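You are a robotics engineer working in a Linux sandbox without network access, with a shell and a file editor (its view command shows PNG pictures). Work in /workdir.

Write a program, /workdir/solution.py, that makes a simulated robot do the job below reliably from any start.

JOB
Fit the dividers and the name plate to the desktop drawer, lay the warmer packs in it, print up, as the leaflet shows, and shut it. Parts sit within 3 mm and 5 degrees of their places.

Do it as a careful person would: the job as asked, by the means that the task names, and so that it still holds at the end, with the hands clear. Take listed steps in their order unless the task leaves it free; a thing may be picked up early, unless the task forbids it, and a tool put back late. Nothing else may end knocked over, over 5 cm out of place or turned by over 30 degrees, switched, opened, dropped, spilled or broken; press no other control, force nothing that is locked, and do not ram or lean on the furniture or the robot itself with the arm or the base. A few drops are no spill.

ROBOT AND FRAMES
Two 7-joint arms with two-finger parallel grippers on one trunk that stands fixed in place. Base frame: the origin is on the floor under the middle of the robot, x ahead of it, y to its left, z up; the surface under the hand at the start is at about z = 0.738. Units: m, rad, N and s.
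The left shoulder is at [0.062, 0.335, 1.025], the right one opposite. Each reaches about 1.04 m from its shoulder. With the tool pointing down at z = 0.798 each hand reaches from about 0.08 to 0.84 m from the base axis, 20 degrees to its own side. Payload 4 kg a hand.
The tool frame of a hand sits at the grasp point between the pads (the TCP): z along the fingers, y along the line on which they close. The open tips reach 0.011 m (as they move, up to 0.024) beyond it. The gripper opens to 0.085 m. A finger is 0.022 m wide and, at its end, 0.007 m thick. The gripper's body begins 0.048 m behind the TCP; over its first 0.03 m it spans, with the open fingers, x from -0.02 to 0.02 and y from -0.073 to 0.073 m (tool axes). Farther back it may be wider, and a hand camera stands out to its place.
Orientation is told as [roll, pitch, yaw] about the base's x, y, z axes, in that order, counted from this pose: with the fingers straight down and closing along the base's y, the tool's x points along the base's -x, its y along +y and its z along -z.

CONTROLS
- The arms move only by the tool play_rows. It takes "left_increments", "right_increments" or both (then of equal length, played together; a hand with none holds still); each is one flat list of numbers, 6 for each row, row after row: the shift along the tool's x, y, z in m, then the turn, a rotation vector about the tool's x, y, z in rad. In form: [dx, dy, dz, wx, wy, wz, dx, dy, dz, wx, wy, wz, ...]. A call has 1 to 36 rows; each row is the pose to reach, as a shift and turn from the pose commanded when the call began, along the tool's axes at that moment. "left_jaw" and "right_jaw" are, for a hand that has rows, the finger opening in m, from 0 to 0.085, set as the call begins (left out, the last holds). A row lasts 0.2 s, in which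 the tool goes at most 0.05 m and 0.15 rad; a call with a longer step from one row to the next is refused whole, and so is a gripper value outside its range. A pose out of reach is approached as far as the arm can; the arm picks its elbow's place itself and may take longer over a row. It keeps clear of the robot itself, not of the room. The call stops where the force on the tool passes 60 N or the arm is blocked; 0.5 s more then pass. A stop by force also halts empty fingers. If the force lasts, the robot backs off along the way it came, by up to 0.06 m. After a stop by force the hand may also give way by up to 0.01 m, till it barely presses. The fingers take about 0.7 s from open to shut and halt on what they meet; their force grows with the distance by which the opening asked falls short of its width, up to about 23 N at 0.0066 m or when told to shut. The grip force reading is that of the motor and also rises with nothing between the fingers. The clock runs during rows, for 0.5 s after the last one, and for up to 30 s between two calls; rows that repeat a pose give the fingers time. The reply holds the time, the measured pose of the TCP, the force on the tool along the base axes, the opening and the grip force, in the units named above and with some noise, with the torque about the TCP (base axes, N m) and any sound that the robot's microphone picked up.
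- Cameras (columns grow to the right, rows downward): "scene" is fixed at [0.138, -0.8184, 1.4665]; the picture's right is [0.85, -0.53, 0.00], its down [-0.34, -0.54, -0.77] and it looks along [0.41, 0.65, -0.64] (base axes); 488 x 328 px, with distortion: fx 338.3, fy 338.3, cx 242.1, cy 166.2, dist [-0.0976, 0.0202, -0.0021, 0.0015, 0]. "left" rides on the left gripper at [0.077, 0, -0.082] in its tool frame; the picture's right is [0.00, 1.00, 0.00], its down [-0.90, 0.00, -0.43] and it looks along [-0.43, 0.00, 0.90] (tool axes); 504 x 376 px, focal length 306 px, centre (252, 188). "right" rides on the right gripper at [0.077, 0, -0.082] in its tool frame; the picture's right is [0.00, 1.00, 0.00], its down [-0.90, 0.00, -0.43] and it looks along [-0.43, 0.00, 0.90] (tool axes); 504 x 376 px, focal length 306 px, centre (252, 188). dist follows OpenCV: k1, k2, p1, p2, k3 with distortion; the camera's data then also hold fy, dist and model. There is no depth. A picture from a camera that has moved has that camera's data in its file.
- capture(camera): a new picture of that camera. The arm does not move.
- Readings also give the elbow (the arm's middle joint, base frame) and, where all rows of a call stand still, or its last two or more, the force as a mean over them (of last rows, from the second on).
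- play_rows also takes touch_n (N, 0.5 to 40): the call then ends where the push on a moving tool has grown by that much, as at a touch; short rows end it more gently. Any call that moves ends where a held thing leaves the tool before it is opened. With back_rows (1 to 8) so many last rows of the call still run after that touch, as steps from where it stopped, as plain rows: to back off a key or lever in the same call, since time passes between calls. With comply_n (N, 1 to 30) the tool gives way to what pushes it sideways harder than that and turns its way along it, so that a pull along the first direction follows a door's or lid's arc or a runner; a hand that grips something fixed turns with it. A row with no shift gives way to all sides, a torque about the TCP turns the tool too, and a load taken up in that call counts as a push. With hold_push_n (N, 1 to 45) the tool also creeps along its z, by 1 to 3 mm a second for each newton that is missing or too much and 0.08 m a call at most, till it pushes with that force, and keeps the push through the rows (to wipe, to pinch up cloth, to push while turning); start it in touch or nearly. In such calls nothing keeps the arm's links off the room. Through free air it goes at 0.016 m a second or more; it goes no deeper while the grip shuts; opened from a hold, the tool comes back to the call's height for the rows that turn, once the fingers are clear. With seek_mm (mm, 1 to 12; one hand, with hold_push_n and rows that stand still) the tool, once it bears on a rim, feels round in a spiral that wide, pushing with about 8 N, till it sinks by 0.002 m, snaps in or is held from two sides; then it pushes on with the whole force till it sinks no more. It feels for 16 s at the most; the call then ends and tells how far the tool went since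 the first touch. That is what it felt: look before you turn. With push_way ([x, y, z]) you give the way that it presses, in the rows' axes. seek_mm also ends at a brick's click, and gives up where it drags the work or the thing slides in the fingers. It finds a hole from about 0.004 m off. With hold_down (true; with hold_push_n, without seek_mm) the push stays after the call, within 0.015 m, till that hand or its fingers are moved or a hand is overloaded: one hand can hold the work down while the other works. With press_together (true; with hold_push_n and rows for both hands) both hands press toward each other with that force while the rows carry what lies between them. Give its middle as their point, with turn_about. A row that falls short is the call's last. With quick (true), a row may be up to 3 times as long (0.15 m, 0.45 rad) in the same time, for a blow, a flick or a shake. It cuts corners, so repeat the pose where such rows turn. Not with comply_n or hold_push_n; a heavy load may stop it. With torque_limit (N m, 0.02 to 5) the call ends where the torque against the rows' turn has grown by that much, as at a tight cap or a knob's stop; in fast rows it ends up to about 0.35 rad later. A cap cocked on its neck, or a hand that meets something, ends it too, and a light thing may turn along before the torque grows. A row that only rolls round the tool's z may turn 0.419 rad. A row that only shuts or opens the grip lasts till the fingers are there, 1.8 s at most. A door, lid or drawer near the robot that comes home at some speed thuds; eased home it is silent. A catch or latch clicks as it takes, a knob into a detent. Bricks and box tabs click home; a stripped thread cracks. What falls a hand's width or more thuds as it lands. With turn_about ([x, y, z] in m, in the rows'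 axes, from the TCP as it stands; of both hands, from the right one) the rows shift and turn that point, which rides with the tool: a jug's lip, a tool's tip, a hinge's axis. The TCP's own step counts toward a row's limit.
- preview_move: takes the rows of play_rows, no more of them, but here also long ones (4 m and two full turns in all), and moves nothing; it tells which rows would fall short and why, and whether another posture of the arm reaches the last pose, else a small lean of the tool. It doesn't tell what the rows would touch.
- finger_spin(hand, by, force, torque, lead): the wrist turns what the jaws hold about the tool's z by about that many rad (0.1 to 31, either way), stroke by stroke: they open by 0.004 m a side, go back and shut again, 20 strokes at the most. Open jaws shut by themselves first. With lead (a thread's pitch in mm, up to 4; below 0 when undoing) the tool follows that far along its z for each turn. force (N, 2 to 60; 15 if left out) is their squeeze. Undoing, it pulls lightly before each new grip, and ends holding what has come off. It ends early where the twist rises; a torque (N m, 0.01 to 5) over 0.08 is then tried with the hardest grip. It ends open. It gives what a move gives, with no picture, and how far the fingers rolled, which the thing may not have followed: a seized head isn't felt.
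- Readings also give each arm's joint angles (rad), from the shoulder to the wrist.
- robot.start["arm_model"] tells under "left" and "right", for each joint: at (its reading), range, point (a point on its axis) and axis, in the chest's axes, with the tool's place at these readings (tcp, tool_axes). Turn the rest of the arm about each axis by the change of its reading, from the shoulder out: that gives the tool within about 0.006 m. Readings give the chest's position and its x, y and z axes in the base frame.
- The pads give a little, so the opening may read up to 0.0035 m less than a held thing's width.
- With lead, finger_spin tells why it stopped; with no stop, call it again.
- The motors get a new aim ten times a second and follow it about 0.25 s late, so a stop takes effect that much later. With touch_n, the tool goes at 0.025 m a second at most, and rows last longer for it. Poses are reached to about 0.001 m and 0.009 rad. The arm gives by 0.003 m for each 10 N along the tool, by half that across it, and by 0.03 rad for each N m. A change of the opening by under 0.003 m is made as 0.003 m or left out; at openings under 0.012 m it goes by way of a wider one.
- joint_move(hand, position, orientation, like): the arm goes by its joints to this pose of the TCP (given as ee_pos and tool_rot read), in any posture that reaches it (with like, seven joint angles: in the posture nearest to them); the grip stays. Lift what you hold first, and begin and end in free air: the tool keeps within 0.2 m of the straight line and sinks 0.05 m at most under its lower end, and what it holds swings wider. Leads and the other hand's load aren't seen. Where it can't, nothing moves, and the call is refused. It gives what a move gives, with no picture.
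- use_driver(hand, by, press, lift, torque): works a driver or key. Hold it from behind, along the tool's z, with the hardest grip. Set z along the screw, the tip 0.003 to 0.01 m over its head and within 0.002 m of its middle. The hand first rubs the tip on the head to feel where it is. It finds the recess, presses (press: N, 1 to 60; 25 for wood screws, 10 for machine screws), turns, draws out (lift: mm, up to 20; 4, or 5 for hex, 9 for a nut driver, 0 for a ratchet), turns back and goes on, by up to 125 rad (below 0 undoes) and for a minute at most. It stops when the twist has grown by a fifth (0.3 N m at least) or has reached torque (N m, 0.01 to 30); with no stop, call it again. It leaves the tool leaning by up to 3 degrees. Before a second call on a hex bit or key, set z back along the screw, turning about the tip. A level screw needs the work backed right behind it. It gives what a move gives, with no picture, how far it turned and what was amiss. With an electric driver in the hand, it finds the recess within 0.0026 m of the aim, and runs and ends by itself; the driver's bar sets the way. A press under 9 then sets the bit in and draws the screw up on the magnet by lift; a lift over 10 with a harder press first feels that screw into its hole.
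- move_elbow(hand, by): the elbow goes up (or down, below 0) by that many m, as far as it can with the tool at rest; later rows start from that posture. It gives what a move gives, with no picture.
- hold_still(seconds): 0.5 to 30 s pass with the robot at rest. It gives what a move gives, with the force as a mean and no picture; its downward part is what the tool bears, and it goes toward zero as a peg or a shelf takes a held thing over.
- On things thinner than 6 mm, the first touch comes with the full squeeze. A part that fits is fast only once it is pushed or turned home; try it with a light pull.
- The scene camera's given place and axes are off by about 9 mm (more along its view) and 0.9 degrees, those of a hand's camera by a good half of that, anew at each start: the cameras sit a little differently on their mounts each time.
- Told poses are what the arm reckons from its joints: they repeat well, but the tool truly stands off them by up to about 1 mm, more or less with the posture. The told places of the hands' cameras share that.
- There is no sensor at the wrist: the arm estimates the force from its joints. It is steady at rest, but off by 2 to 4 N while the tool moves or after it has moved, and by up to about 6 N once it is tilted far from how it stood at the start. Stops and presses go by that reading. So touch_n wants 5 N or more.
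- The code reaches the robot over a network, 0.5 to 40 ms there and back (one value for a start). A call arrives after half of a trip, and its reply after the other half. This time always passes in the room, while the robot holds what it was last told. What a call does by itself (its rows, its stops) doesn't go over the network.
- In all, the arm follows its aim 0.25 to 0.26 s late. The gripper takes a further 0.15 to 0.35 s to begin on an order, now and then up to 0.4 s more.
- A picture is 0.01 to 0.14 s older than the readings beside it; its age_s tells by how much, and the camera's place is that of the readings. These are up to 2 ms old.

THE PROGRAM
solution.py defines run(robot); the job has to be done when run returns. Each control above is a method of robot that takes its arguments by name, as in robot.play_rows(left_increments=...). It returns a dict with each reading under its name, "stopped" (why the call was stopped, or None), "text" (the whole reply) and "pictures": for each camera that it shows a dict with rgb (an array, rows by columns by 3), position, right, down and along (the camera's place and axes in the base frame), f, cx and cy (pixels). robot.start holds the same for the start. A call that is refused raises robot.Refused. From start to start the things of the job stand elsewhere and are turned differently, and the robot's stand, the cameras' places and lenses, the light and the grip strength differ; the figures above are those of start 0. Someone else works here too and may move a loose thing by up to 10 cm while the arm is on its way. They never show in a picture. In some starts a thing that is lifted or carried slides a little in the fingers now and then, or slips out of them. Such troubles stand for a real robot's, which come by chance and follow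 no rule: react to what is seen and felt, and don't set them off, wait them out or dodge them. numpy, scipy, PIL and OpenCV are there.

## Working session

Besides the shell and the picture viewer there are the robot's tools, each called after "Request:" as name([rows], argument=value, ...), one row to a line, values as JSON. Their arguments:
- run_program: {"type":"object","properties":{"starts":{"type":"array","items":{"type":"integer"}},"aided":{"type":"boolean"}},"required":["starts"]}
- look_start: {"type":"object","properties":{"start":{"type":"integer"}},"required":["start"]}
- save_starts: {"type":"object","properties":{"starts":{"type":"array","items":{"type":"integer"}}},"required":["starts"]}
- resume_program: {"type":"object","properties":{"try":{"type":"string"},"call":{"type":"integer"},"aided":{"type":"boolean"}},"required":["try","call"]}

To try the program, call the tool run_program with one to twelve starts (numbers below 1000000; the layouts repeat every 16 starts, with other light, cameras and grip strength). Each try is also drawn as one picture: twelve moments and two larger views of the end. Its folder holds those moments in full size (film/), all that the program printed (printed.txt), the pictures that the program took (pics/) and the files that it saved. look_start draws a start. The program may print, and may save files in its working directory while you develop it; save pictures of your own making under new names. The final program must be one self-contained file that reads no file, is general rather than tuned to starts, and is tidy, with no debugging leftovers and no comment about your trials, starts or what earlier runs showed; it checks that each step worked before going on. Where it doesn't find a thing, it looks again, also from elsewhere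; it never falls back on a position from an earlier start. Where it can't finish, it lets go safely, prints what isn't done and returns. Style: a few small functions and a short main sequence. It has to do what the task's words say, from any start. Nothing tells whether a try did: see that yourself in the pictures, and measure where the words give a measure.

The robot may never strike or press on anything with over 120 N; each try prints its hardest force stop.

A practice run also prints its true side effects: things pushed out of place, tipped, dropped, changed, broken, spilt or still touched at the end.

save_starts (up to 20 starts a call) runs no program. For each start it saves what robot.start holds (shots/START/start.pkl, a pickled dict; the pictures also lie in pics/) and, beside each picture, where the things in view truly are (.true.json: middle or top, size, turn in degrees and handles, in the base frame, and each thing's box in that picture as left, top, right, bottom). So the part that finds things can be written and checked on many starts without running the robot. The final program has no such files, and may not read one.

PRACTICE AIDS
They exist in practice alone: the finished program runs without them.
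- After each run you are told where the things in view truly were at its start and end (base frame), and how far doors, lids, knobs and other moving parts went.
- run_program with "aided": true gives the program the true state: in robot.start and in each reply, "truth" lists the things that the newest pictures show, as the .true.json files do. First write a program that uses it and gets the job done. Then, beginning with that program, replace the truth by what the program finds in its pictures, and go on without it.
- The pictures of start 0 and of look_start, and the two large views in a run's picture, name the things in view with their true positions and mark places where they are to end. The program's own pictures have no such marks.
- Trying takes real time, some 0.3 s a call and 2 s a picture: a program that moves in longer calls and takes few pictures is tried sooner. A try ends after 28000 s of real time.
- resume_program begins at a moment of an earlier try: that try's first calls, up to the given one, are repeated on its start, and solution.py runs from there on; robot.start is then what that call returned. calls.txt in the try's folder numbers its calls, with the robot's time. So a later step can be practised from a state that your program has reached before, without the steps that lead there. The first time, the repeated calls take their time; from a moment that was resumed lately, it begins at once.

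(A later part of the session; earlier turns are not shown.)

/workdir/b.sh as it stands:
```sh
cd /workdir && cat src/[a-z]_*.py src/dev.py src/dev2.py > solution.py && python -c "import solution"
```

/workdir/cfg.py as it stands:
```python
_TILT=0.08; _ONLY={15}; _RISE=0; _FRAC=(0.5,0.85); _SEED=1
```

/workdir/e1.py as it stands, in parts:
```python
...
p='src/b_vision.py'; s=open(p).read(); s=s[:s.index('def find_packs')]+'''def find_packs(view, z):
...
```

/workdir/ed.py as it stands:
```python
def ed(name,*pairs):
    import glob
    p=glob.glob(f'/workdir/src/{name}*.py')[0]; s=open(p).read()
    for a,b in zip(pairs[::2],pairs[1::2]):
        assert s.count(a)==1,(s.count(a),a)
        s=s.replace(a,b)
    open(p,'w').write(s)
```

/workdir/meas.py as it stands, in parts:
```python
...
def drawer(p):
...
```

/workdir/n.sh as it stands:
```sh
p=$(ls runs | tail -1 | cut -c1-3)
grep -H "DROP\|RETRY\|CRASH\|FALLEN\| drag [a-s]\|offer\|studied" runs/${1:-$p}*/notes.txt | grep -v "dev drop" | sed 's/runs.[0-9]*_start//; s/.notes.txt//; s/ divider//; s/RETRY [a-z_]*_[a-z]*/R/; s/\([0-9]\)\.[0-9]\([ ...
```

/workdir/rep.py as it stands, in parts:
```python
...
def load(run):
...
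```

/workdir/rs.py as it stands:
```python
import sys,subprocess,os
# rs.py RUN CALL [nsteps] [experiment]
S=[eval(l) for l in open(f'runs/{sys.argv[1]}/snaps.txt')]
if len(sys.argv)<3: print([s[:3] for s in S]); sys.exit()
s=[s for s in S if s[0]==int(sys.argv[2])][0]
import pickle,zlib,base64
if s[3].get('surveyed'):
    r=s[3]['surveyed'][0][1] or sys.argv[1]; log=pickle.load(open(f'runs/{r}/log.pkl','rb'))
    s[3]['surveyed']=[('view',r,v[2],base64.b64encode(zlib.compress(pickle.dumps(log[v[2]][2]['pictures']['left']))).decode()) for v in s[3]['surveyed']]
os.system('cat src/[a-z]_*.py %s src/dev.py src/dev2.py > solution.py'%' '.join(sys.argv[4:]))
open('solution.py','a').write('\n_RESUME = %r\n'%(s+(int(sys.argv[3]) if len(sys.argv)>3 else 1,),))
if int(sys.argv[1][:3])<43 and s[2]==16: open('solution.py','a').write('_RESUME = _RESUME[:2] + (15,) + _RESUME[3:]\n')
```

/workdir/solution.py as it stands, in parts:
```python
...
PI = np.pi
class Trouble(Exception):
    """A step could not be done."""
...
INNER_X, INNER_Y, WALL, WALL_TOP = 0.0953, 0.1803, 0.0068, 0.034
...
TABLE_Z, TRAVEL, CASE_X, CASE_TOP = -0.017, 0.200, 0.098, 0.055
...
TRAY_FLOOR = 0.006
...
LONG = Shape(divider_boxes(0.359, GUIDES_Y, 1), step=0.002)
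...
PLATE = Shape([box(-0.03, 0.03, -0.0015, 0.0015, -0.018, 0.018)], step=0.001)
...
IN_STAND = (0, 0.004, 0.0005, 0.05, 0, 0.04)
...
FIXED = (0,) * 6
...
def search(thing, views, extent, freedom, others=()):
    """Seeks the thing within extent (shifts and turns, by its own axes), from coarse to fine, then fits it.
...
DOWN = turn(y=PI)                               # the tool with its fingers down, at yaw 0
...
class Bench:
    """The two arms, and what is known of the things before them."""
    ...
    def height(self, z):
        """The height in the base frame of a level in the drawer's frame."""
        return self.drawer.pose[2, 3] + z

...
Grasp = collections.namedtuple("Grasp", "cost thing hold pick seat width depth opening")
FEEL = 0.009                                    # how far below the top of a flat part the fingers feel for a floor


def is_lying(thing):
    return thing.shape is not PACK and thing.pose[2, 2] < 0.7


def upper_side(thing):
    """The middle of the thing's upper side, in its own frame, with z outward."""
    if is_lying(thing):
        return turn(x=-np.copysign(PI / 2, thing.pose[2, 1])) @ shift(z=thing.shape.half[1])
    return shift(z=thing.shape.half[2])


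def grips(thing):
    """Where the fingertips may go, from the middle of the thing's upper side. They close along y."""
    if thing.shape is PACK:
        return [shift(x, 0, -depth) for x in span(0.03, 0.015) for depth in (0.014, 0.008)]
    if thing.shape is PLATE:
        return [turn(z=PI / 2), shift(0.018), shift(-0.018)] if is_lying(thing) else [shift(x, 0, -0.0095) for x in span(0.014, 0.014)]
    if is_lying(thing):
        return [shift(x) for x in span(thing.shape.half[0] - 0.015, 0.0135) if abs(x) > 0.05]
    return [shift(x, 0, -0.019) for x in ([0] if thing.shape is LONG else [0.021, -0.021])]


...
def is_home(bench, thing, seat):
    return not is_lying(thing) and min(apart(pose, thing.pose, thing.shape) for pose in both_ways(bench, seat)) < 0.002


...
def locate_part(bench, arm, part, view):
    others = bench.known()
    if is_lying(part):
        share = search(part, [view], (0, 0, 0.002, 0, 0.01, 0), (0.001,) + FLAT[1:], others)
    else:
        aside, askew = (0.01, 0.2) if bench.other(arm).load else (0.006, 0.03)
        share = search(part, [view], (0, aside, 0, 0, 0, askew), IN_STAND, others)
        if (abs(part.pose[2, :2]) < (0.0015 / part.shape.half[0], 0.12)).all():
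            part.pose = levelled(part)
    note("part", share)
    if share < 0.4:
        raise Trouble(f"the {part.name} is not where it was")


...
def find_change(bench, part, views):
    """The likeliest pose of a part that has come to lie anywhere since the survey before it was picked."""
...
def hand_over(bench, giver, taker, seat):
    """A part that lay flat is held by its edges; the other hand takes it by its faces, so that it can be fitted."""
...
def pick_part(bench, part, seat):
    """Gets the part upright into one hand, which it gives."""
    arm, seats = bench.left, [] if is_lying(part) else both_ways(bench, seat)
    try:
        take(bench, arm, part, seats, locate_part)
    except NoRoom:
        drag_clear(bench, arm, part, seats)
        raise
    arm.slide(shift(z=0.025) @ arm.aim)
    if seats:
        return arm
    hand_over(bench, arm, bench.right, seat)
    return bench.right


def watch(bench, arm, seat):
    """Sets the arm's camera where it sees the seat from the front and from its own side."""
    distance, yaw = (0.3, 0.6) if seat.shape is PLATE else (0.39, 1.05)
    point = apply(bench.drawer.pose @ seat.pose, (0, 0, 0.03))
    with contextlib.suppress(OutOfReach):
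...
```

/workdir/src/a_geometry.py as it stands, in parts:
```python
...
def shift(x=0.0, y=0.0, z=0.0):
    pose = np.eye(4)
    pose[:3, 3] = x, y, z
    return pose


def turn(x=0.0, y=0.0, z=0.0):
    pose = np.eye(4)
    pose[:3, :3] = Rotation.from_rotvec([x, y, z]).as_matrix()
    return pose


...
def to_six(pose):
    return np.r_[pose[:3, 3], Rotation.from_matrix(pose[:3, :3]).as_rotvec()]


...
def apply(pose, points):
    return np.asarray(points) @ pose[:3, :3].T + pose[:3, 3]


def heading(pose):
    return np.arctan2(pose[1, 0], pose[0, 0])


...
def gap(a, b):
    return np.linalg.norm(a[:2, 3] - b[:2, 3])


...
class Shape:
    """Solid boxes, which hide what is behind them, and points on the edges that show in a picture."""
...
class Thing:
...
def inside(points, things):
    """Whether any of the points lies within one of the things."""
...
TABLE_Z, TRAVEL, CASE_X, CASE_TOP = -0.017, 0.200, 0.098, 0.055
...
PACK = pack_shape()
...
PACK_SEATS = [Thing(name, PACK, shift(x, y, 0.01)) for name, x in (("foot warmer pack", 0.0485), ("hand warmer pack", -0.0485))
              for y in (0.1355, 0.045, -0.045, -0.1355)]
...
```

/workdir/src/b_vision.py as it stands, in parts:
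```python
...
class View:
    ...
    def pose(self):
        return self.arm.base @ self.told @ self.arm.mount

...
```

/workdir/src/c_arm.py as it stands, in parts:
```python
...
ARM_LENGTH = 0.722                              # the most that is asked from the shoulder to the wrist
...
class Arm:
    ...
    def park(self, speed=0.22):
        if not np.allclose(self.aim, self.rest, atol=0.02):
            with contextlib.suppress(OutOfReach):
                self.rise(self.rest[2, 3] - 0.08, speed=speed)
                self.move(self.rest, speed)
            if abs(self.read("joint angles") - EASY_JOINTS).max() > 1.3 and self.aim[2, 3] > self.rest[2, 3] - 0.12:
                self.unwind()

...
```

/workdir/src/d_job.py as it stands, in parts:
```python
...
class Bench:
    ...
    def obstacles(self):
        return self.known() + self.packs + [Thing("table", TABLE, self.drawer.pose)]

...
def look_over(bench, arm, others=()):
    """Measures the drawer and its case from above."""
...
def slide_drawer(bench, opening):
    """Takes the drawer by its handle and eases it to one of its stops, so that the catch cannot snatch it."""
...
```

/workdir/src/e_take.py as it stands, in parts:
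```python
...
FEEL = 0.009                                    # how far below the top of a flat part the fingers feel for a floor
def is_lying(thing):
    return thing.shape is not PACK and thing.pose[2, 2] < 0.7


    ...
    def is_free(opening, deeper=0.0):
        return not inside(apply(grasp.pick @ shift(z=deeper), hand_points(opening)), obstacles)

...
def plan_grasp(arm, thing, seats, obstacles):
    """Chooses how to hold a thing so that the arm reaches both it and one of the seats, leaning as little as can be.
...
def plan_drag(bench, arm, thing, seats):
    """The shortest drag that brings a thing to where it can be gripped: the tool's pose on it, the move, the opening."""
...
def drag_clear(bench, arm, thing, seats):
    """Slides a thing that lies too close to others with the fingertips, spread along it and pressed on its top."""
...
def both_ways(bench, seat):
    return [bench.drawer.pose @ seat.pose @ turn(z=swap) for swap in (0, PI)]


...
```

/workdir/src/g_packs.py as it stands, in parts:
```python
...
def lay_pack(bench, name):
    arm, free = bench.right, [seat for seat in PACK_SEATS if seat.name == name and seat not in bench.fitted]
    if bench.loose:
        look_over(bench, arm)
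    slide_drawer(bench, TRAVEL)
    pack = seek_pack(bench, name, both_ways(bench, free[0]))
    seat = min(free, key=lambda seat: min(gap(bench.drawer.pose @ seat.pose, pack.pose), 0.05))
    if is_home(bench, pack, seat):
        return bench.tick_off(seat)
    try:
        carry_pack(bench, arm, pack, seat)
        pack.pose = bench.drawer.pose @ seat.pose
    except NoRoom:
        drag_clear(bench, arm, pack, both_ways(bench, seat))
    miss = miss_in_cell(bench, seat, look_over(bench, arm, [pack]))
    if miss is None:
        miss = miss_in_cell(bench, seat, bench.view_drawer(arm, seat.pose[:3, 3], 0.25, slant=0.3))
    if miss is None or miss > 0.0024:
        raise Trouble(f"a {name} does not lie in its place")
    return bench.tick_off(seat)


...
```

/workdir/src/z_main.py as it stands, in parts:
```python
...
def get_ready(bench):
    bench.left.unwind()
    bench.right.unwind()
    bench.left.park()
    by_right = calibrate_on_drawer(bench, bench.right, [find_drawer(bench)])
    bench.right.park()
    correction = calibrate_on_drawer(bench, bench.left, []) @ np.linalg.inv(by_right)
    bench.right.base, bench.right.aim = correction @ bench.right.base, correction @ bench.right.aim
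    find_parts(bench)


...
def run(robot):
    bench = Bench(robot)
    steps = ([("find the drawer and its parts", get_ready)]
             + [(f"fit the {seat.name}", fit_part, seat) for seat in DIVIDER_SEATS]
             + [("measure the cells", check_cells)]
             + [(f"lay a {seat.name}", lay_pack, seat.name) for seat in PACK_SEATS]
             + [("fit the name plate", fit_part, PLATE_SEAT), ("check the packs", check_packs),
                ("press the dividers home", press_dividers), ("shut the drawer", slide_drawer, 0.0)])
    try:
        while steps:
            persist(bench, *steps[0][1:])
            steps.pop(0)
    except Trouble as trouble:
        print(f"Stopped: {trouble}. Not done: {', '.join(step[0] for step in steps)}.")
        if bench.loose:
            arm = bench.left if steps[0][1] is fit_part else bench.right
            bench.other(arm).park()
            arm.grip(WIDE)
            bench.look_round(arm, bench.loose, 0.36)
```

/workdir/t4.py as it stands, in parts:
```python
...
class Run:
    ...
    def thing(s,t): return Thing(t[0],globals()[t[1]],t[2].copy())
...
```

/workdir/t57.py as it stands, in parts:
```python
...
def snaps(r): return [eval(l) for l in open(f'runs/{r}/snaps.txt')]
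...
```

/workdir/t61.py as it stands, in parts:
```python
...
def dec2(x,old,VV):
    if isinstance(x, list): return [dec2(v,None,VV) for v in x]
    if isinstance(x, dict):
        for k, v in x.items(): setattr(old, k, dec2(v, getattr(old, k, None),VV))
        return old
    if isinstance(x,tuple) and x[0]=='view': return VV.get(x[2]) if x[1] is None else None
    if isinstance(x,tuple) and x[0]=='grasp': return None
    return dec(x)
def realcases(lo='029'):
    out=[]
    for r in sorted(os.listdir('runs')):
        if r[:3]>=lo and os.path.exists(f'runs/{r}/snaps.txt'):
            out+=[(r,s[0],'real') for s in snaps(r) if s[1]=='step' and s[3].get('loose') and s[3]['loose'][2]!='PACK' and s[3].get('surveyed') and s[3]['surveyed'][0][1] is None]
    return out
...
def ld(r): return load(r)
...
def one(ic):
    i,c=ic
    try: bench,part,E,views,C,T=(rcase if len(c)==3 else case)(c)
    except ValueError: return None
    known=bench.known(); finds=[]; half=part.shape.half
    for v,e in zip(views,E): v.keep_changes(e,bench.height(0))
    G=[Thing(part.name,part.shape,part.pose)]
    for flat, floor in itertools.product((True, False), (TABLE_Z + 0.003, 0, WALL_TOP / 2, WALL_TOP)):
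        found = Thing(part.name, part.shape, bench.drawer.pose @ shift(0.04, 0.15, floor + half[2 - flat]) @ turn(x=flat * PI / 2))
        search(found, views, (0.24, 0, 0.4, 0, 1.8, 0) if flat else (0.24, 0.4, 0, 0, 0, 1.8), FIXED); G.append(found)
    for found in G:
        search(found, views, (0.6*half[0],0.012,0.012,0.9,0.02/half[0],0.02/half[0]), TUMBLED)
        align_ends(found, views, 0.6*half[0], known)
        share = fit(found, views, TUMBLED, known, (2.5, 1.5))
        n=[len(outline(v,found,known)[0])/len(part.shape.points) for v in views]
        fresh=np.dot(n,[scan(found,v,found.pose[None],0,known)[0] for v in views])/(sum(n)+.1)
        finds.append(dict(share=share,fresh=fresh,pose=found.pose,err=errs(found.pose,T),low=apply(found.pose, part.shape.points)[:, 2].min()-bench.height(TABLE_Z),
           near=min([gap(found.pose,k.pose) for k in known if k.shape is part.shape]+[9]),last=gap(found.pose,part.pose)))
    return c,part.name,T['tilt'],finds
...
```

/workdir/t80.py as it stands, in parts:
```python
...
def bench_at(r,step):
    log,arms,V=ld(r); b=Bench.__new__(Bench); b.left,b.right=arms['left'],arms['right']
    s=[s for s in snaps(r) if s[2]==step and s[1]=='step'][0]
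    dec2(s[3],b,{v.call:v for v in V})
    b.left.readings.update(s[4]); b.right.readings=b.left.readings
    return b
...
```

```bash
cd /workdir && python - <<'E'
from ed import ed
ed('e_', '''    """Beside a part that lies flat, the fingers need some leeway, and must not shut on anything under it."""
''','''    """The fingers must shut on nothing else. Beside a part that lies flat they need some leeway, and go deeper."""
''','''    if not is_lying(grasp.thing):
        return is_free(grasp.opening)
    return (is_free(grasp.opening) and is_free(1.5 * grasp.opening - 0.5 * grasp.width)
            and (not is_free(grasp.opening, FEEL) or is_free(grasp.width, FEEL)))
''','''    if not (is_free(grasp.opening) and is_free(grasp.width + 0.002)):
        return False
    return not is_lying(grasp.thing) or (
        is_free(1.5 * grasp.opening - 0.5 * grasp.width) and (not is_free(grasp.opening, FEEL) or is_free(grasp.width, FEEL)))
''')
E
sh b.sh; cat > t81.py <<'E'
from t80 import *
def one(k):
    rng=np.random.default_rng(k); r='040_start%d'%(67+k//4%12); b=bench_at(r,16); b.packs=[]
    seat=PACK_SEATS[rng.choice(8)]; b.fitted=[s for s in b.fitted if not np.allclose(s.pose,seat.pose)]; part=Thing(seat.name,PACK,None)
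    body=Shape(list(PACK.boxes*0.99))
    while True:
        off=shift(rng.uniform(-.004,.004),rng.choice([-1,1])*min(.0148,rng.uniform(0,.02)),0)@turn(z=rng.normal(0,.05)*rng.choice(2))
        part.pose=b.drawer.pose@seat.pose@off
        if not inside(apply(part.pose,body.points),b.obstacles()): break
    out=[(seat.pose[:2,3]*1e3).round(),(to_six(off)[[0,1,5]]*1e3).round()]
    try:
        g=plan_grasp(b.right,part,both_ways(b,seat),b.obstacles())
        if not g:
            tool,move,op=plan_drag(b,b.right,part,both_ways(b,seat)); out.append('drag %.0f/%.2f'%(1e3*gap(move@part.pose,part.pose),heading(move))); part.pose=move@part.pose
        else: out.append('d%.0f sp%.0f'%(g.depth*1e3,(g.opening-g.width)*1e3))
    except Trouble as e: out.append(str(e))
    return out
if __name__=='__main__':
    for x in Pool(2).imap(one,range(0,48,2),2): print(*x,flush=True)
E
OMP_NUM_THREADS=1 python t81.py
```

```text
[-48. -45.] [-2.  1.  0.] drag 2/0.00
[-48. -45.] [ 2.  4. 39.] drag 4/-0.04
[-48.  45.] [3. 4. 0.] drag 5/0.00
[  48. -136.] [-1.  7.  0.] drag 7/0.00
[-48.  45.] [-1.  9.  0.] drag 9/0.00
[-48. -45.] [ 2. -3. 21.] drag 3/-0.02
[-48. 136.] [3. 0. 0.] d14 sp3
[48. 45.] [-1. 14.  0.] drag 14/-0.00
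[-48. 136.] [-1.  2.  0.] d14 sp3
[ -48. -136.] [  2.  -6. -55.] drag 6/0.06
[ -48. -136.] [-0. -2.  0.] drag 2/-0.00
[-48. -45.] [-2. -2.  0.] drag 3/-0.00
[  48. -136.] [ -1. -11.   0.] drag 12/0.00
[-48. -45.] [-2. -1. 78.] drag 3/-0.08
[-48.  45.] [ 3. 15.  0.] drag 15/-0.00
[ 48. 136.] [-1. -2.  0.] drag 2/-0.00
[ -48. -136.] [ 1. -8. 33.] drag 8/-0.03
[ 48. 136.] [ 3. -5.  0.] the fingers cannot get at the foot warmer pack
[  48. -136.] [ 0. 11.  0.] drag 11/0.00
[48. 45.] [ -2. -14.   0.] drag 15/0.00
[-48. 136.] [2. 2. 0.] d14 sp3
[ 48. 136.] [-0. -7. 39.] drag 7/-0.04
[-48.  45.] [-2. -8. 57.] drag 8/-0.06
[-48. 136.] [-3.  5.  0.] drag 6/-0.00
```

```bash
cd /workdir && python - <<'E'
from ed import ed
ed('g_', '''        drag_clear(bench, arm, pack, both_ways(bench, seat))
''','''        if gap(pack.pose, shift(*arm.shoulder)) > max(ARM_LENGTH - 0.03, gap(pack.pose, shift(*bench.left.shoulder))):
            arm.park()
            arm = bench.left
        drag_clear(bench, arm, pack, [])
''',
'''    if bench.loose:
        look_over(bench, arm)
    slide_drawer(bench, TRAVEL)
''','''    bench.left.park()
    if bench.loose:
        look_over(bench, arm)
    slide_drawer(bench, TRAVEL)
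''')
E
python rs.py 040_start68 386 3 ex9.py cfg.py
```

```text
(no output)
```

Request:
resume_program(try="040_start68", call=386, aided=true)

```text
start 68: the program ran to its end; ended at 1125 s after 177 calls; force stops 0; side effects: none; picture: runs/044_start68/film.png
truly, at the start (base frame, m): long divider middle [0.541, 0.336, 0.762], turned 17.0 degrees; short divider middle [0.454, 0.347, 0.762], turned 17.0 degrees; short divider middle [0.444, 0.38, 0.762], turned 17.0 degrees; short divider middle [0.434, 0.414, 0.762], turned 17.0 degrees; name plate middle [0.583, 0.442, 0.764], turned -73.0 degrees; foot warmer pack middle [0.508, -0.24, 0.756], turned -71.0 degrees; foot warmer pack middle [0.62, -0.299, 0.756], turned -72.0 degrees; foot warmer pack middle [0.709, -0.274, 0.756], turned 109.0 degrees; foot warmer pack middle [0.773, -0.165, 0.756], turned -70.0 degrees; hand warmer pack middle [0.532, -0.324, 0.756], turned -78.0 degrees; hand warmer pack middle [0.596, -0.215, 0.756], turned 104.0 degrees; hand warmer pack middle [0.685, -0.19, 0.756], turned -77.0 degrees; hand warmer pack middle [0.797, -0.249, 0.756], turned -76.0 degrees; desktop drawer middle [0.503, 0.062, 0.768], slid to 0.1827 (shut 0.0, open 0.2); warmer tray middle [0.653, -0.245, 0.745], turned -74.0 degrees; desktop drawer unit middle [0.719, 0.117, 0.776], turned -76.0 degrees
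truly, at the end (base frame, m): long divider middle [0.52, 0.067, 0.773], turned -76.0 degrees; short divider middle [0.498, 0.154, 0.773], turned 14.0 degrees; short divider middle [0.52, 0.067, 0.773], turned 14.0 degrees; short divider middle [0.543, -0.02, 0.773], turned 15.0 degrees; name plate middle [0.478, -0.016, 0.803], turned 105.0 degrees; foot warmer pack middle [0.601, -0.052, 0.767], turned -76.0 degrees; foot warmer pack middle [0.579, 0.035, 0.767], turned -76.0 degrees; foot warmer pack middle [0.557, 0.123, 0.767], turned 104.0 degrees; foot warmer pack middle [0.533, 0.21, 0.767], turned -76.0 degrees; hand warmer pack middle [0.507, -0.076, 0.767], turned -76.0 degrees; hand warmer pack middle [0.485, 0.011, 0.767], turned 104.0 degrees; hand warmer pack middle [0.463, 0.099, 0.767], turned -76.0 degrees; hand warmer pack middle [0.441, 0.187, 0.767], turned -76.0 degrees; desktop drawer middle [0.486, 0.057, 0.768], slid to 0.1999 (shut 0.0, open 0.2); desktop drawer unit middle [0.719, 0.117, 0.776], turned -76.0 degrees; warmer tray middle [0.653, -0.245, 0.745], turned -74.0 degrees
truly, parts that move: desktop drawer slides from 0 (shut) to 200 (open) mm: 182.7 at the start, 182.7 to 199.9 on the way, 199.9 at the end
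Stopped: the fingers cannot get at the name plate. Not done: fit the name plate, check the packs, press the dividers home, shut the drawer.
```

```bash
cd /workdir && sh n.sh; echo "_TILT=0.08; _ONLY={15}; _RISE=0; _FRAC=(0.5,0.85); _SEED=2" > cfg.py; python rs.py 040_start68 386 3 ex9.py cfg.py
```

```text
68:23 DROP travel 0.76
68:49 FALLEN name plate 0.9868 [-61 -70 45 2060 2081 -282]
68:49 R the fingers cannot get at the name plate
68:68 FALLEN name plate 0.9855 [-61 -70 46 2062 2081 -283]
68:68 R the fingers cannot get at the name plate
68:88 FALLEN name plate 0.9868 [-61 -70 45 2061 2081 -281]
68:88 R the fingers cannot get at the name plate
68:108 FALLEN name plate 0.9829 [-60 -70 47 2063 2082 -284]
68:108 R the fingers cannot get at the name plate
68:128 FALLEN name plate 0.975 [-61 -70 45 2060 2083 -286]
68:128 R the fingers cannot get at the name plate
68:147 FALLEN name plate 0.9855 [-61 -70 45 2060 2081 -283]
68:147 R the fingers cannot get at the name plate
68:169 FALLEN name plate 0.9908 [-61 -70 45 2060 2082 -281]
68:169 R the fingers cannot get at the name plate
```

Request:
resume_program(try="040_start68", call=386, aided=true)

```text
start 68: the program ran to its end; ended at 1003 s after 144 calls; force stops 0; side effects: none; picture: runs/045_start68/film.png
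truly, at the start (base frame, m): long divider middle [0.541, 0.336, 0.762], turned 17.0 degrees; short divider middle [0.454, 0.347, 0.762], turned 17.0 degrees; short divider middle [0.444, 0.38, 0.762], turned 17.0 degrees; short divider middle [0.434, 0.414, 0.762], turned 17.0 degrees; name plate middle [0.583, 0.442, 0.764], turned -73.0 degrees; foot warmer pack middle [0.508, -0.24, 0.756], turned -71.0 degrees; foot warmer pack middle [0.62, -0.299, 0.756], turned -72.0 degrees; foot warmer pack middle [0.709, -0.274, 0.756], turned 109.0 degrees; foot warmer pack middle [0.773, -0.165, 0.756], turned -70.0 degrees; hand warmer pack middle [0.532, -0.324, 0.756], turned -78.0 degrees; hand warmer pack middle [0.596, -0.215, 0.756], turned 104.0 degrees; hand warmer pack middle [0.685, -0.19, 0.756], turned -77.0 degrees; hand warmer pack middle [0.797, -0.249, 0.756], turned -76.0 degrees; desktop drawer middle [0.503, 0.062, 0.768], slid to 0.1827 (shut 0.0, open 0.2); warmer tray middle [0.653, -0.245, 0.745], turned -74.0 degrees; desktop drawer unit middle [0.719, 0.117, 0.776], turned -76.0 degrees
truly, at the end (base frame, m): long divider middle [0.521, 0.067, 0.773], turned -76.0 degrees; short divider middle [0.498, 0.154, 0.773], turned 14.0 degrees; short divider middle [0.52, 0.067, 0.773], turned 14.0 degrees; short divider middle [0.543, -0.021, 0.773], turned 14.0 degrees; name plate middle [0.437, -0.078, 0.784], turned 104.0 degrees; foot warmer pack middle [0.601, -0.052, 0.767], turned -76.0 degrees; foot warmer pack middle [0.579, 0.035, 0.767], turned -76.0 degrees; foot warmer pack middle [0.557, 0.123, 0.767], turned 104.0 degrees; foot warmer pack middle [0.533, 0.21, 0.767], turned -76.0 degrees; hand warmer pack middle [0.507, -0.076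, 0.767], turned -76.0 degrees; hand warmer pack middle [0.485, 0.011, 0.767], turned 104.0 degrees; hand warmer pack middle [0.462, 0.099, 0.767], turned -76.0 degrees; hand warmer pack middle [0.441, 0.187, 0.767], turned -76.0 degrees; desktop drawer middle [0.486, 0.057, 0.768], slid to 0.1999 (shut 0.0, open 0.2); desktop drawer unit middle [0.719, 0.117, 0.776], turned -76.0 degrees; warmer tray middle [0.653, -0.245, 0.745], turned -74.0 degrees
truly, parts that move: desktop drawer slides from 0 (shut) to 200 (open) mm: 182.7 at the start, 182.7 to 199.9 on the way, 199.9 at the end
```

```bash
cd /workdir && sh n.sh
```

```text
68:23 DROP travel 0.6
68:45 FALLEN name plate 0.9811 [-3 26 33 1784 1792 -694]
68:45 R the fingers cannot get at the name plate
68:64 FALLEN name plate 0.9809 [-3 26 33 1784 1790 -693]
68:64 R the fingers cannot get at the name plate
68:83 FALLEN name plate 0.9938 [-3 26 32 1789 -1794 694]
68:83 R the fingers cannot get at the name plate
68:103 FALLEN name plate 0.9925 [-3 26 33 -570 -578 -1490]
```

```bash
cd /workdir && python - <<'E'
from ed import ed
ed('e_', '''def is_lying(thing):
    return thing.shape is not PACK and thing.pose[2, 2] < 0.7


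def upper_side(thing):
    """The middle of the thing's upper side, in its own frame, with z outward."""
    if is_lying(thing):
        return turn(x=-np.copysign(PI / 2, thing.pose[2, 1])) @ shift(z=thing.shape.half[1])
    return shift(z=thing.shape.half[2])
''','''def upper_side(thing):
    """The middle of the thing's upper side, in its own frame, with z outward."""
    side = max(SIDES[:1] if thing.shape is PACK else SIDES, key=lambda side: thing.pose[2] @ side[:, 2])
    return side @ shift(z=abs(side[:3, 2]) @ thing.shape.half)


def is_upright(thing):
    return upper_side(thing)[2, 2] == 1


def is_lying(thing):
    return upper_side(thing)[1, 2] != 0
''',
'''FEEL = 0.009 ''','''SIDES = [turn(x * PI / 2, y * PI / 2).round() for x, y in ((0, 0), (1, 0), (0, 1), (2, 0), (-1, 0), (0, -1))]
FEEL = 0.009 ''',
"return not is_lying(thing) and min(apart","return is_upright(thing) and min(apart")
ed('f_','''    for flat, floor in itertools.product((True, False), (TABLE_Z + 0.003, 0, WALL_TOP / 2, WALL_TOP)):
        middle = bench.drawer.pose @ shift(0.04, 0.15, floor + half[2 - flat])
        guesses.append(Thing(part.name, part.shape, middle @ turn(x=flat * PI / 2)))
        search(guesses[-1], views, (0.24, 0, 0.4, 0, 1.8, 0) if flat else (0.24, 0.4, 0, 0, 0, 1.8), FIXED)
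''','''    for side, floor in itertools.product(SIDES[:3 if part.shape is PLATE else 2], (TABLE_Z + 0.003, 0, WALL_TOP / 2, WALL_TOP)):
        axes = abs(side[:3, :3])
        guesses.append(Thing(part.name, part.shape, bench.drawer.pose @ shift(0.04, 0.15, floor + axes[2] @ half) @ side))
        search(guesses[-1], views, np.r_[(0.24, 0.4, 0) @ axes, 1.8 * axes[2]], FIXED)
''',
'''    arm, seats = bench.left, [] if is_lying(part) else both_ways(bench, seat)
''','''    arm, seats = bench.left, both_ways(bench, seat) if is_upright(part) else []
''',
'''    if seats:
        return arm
    hand_over(bench, arm, bench.right, seat)
    return bench.right
''','''    if seats:
        return arm
    if is_lying(part):
        hand_over(bench, arm, bench.right, seat)
        return bench.right
    tipped = bench.tray.pose @ shift(-0.1) @ turn(y=-0.5) @ turn(z=PI / 2) @ DOWN           # put back so, it comes to lie flat
    lowest = apply(tipped @ np.linalg.inv(arm.load.hold), part.shape.points)[:, 2].min()
    arm.load = arm.load._replace(pick=shift(z=bench.height(TABLE_Z + TRAY_FLOOR) - lowest) @ tipped)
    raise Trouble(f"the {part.name} is the wrong way up")
''',
'''        share = search(part, [view], (0, aside, 0, 0, 0, askew), IN_STAND, others)
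''','''        share = search(part, [view], (0, aside, 0, 0, 0, askew), IN_STAND, others)
''')
ed('e_','''    return [shift(x, 0, -0.019) for x in ([0] if thing.shape is LONG else [0.021, -0.021])]
''','''    return [shift(x, 0, -0.019) for x in ([0] if thing.shape is LONG else [0.021, -0.021]) if is_upright(thing)]
''')
E
sh b.sh; sed -n 26,50p t61.py | cut -c1-200; cat > t82.py <<'E'
from t61 import *
import time,sys
import solution as S_
S_.note=lambda *a: print('  ',*[(to_six(x)*1e3).round() if getattr(x,'shape',0)==(4,4) else x for x in a])
for r,n in (('037_start51',2),('038_start66',3)):
    for c in [c for c in realcases('037') if c[0]==r][-7:][:n]:
        log,arms,V=ld(c[0]); b=Bench.__new__(Bench); b.left,b.right=arms['left'],arms['right']
        dec2([s for s in snaps(c[0]) if s[0]==c[1] and s[1]=='step'][0][3],b,{v.call:v for v in V})
        S=[v for v in V if 'survey' in v.stack and v.call>c[1]][:3]; part=b.loose
        t=time.process_time(); p=find_change(b,part,S); print(c,p[:3,3].round(3),p[2,:3].round(2),round(time.process_time()-t,1),flush=True)
E
OMP_NUM_THREADS=1 python t82.py
```

```text
    T=[t for v in S for t in v.truth if t['name']==part.name]
    T=max(T,key=lambda t:np.linalg.norm(np.subtract(K,t['centre']),axis=1).min())
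    return b,part,b.surveyed,S,None,T
def one(ic):
    i,c=ic
    try: bench,part,E,views,C,T=(rcase if len(c)==3 else case)(c)
    except ValueError: return None
    known=bench.known(); finds=[]; half=part.shape.half
    for v,e in zip(views,E): v.keep_changes(e,bench.height(0))
    G=[Thing(part.name,part.shape,part.pose)]
    for flat, floor in itertools.product((True, False), (TABLE_Z + 0.003, 0, WALL_TOP / 2, WALL_TOP)):
        found = Thing(part.name, part.shape, bench.drawer.pose @ shift(0.04, 0.15, floor + half[2 - flat]) @ turn(x=flat * PI / 2))
        search(found, views, (0.24, 0, 0.4, 0, 1.8, 0) if flat else (0.24, 0.4, 0, 0, 0, 1.8), FIXED); G.append(found)
    for found in G:
        search(found, views, (0.6*half[0],0.012,0.012,0.9,0.02/half[0],0.02/half[0]), TUMBLED)
        align_ends(found, views, 0.6*half[0], known)
        share = fit(found, views, TUMBLED, known, (2.5, 1.5))
        n=[len(outline(v,found,known)[0])/len(part.shape.points) for v in views]
        fresh=np.dot(n,[scan(found,v,found.pose[None],0,known)[0] for v in views])/(sum(n)+.1)
        finds.append(dict(share=share,fresh=fresh,pose=found.pose,err=errs(found.pose,T),low=apply(found.pose, part.shape.points)[:, 2].min()-bench.height(TABLE_Z),
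           near=min([gap(found.pose,k.pose) for k in known if k.shape is part.shape]+[9]),last=gap(found.pose,part.pose)))
    return c,part.name,T['tilt'],finds
if __name__=='__main__':
    C=allcases()+realcases(); print(len(C),flush=True)
    pickle.dump([x for x in Pool(2).map(one,list(enumerate(C)),2) if x],open('my/finds2.pkl','wb'))
('037_start51', 204, 'real') [0.65 0.43 0.79] [-1.    0.05  0.04] 21.9
('037_start51', 219, 'real') [0.65 0.43 0.79] [-1.    0.05  0.03] 23.6
('038_start66', 413, 'real') [ 0.47 -0.05  0.86] [0. 0. 1.] 23.0
('038_start66', 431, 'real') [ 0.48 -0.06  0.86] [-0.   -0.05  1.  ] 22.8
('038_start66', 449, 'real') [ 0.48 -0.06  0.86] [0.   0.24 0.97] 24.3
```

```bash
cd /workdir && ls && wc -l src/* && cat b.sh x.sh n.sh && cat ex9.py
```

```text
b.sh
cfg.py
e1.py
e2.py
e3.py
ed.py
ev.py
ex1.py
ex10.py
ex2.py
ex3.py
ex4.py
ex5.py
ex6.py
ex7.py
ex8.py
ex9.py
l.sh
lib_motion.py
m.sh
man.py
meas.py
mont.py
my
n.sh
pics
rep.py
replay.py
rs.py
runs
shots
solution.py
src
src_bak1
start0
t1.py
t2.py
t20.py
t21.py
t22.py
t23.py
t24.py
t25.py
t26.py
t27.py
t28.py
t29.py
t3.py
t30.py
t31.py
t32.py
t33.py
t34.py
t35.py
t4.py
t40.py
t41.py
t42.py
t43.py
t44.py
t45.py
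t46.py
t47.py
t48.py
t49.py
t5.py
t50.py
t51.py
t52.py
t53.py
t54.py
t55.py
t56.py
t57.py
t58.py
t59.py
t60.py
t61.py
t62.py
t63.py
t64.py
t65.py
t66.py
t67.py
t68.py
t69.py
t70.py
t71.py
t72.py
t73.py
t74.py
t75.py
t80.py
t81.py
t82.py
tru.py
x.sh
  268 src/a_geometry.py
  318 src/b_vision.py
  182 src/c_arm.py
  138 src/d_job.py
   31 src/dev.py
   77 src/dev2.py
  170 src/e_take.py
  282 src/f_parts.py
  133 src/g_packs.py
   67 src/z_main.py
 1666 total
cd /workdir && cat src/[a-z]_*.py src/dev.py src/dev2.py > solution.py && python -c "import solution"
# x.sh "config" : dev build with deliberate drops
echo "$1" > cfg.py; cat src/[a-z]_*.py ex9.py cfg.py src/dev.py src/dev2.py > solution.py; python -c "import solution"
p=$(ls runs | tail -1 | cut -c1-3)
grep -H "DROP\|RETRY\|CRASH\|FALLEN\| drag [a-s]\|offer\|studied" runs/${1:-$p}*/notes.txt | grep -v "dev drop" | sed 's/runs.[0-9]*_start//; s/.notes.txt//; s/ divider//; s/RETRY [a-z_]*_[a-z]*/R/; s/\([0-9]\)\.[0-9]\([] ]\)/\1\2/g' | cut -c1-100

# dev only: opens the fingers once per step while carrying, to exercise the recovery
_travel = Arm.travel; _dropped = set(); _SEED = 0; _ONLY = range(99); _LAST = 99; _RISE = 0.4; _TILT = 0; _FRAC = (0.2, 0.95)
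def _travel2(arm, target, clear, **o):
    import sys
    if not (arm.load and sys._getframe(1).f_code.co_name in ('fit_part', 'carry_pack')) or _STEP[0] in _dropped or _STEP[0] not in _ONLY:
        return _travel(arm, target, clear, **o)
    _dropped.add(_STEP[0]); rng = np.random.default_rng(int(abs(target[0, 3]) * 1e3) + 1000 * _SEED + 77 * _STEP[0])
    tilt = rng.normal(0, _TILT), rng.normal(0, 0.6 * _TILT)
    if rng.random() < _RISE:
        z = arm.aim[2, 3] + rng.uniform(0.2, 1) * (clear - arm.aim[2, 3]); arm.slide(at_height(arm.aim, z) @ turn(*np.multiply(tilt, 0.6))); note('DROP rise', z - arm.load.pick[2, 3])
        arm.release(arm.read("opening") + 0.006)
    else:
        arm.rise(clear); rows = path(arm.aim, at_height(target, clear), o['speed']); k = max(3, int(rng.uniform(*_FRAC) * len(rows)))
        rows = [r @ turn(*np.multiply(tilt, min(1, (i + 1) / 10))) for i, r in enumerate(rows)]
        arm.play(rows[:k - 2]); note('DROP travel', k / len(rows))
        with contextlib.suppress(Trouble): arm.play(rows[k - 2:k + 2], arm.read("opening") + 0.008)
        arm.forget_load()
    raise Trouble("dev drop")
Arm.travel = _travel2
_persist0 = persist
def persist(bench, step, *d):
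    if _STEP[0] <= _LAST: return _persist0(bench, step, *d)
_SKIP = ()
_persist1 = persist
def persist(bench, step, *d):
    if _STEP[0] not in _SKIP: return _persist1(bench, step, *d)
```

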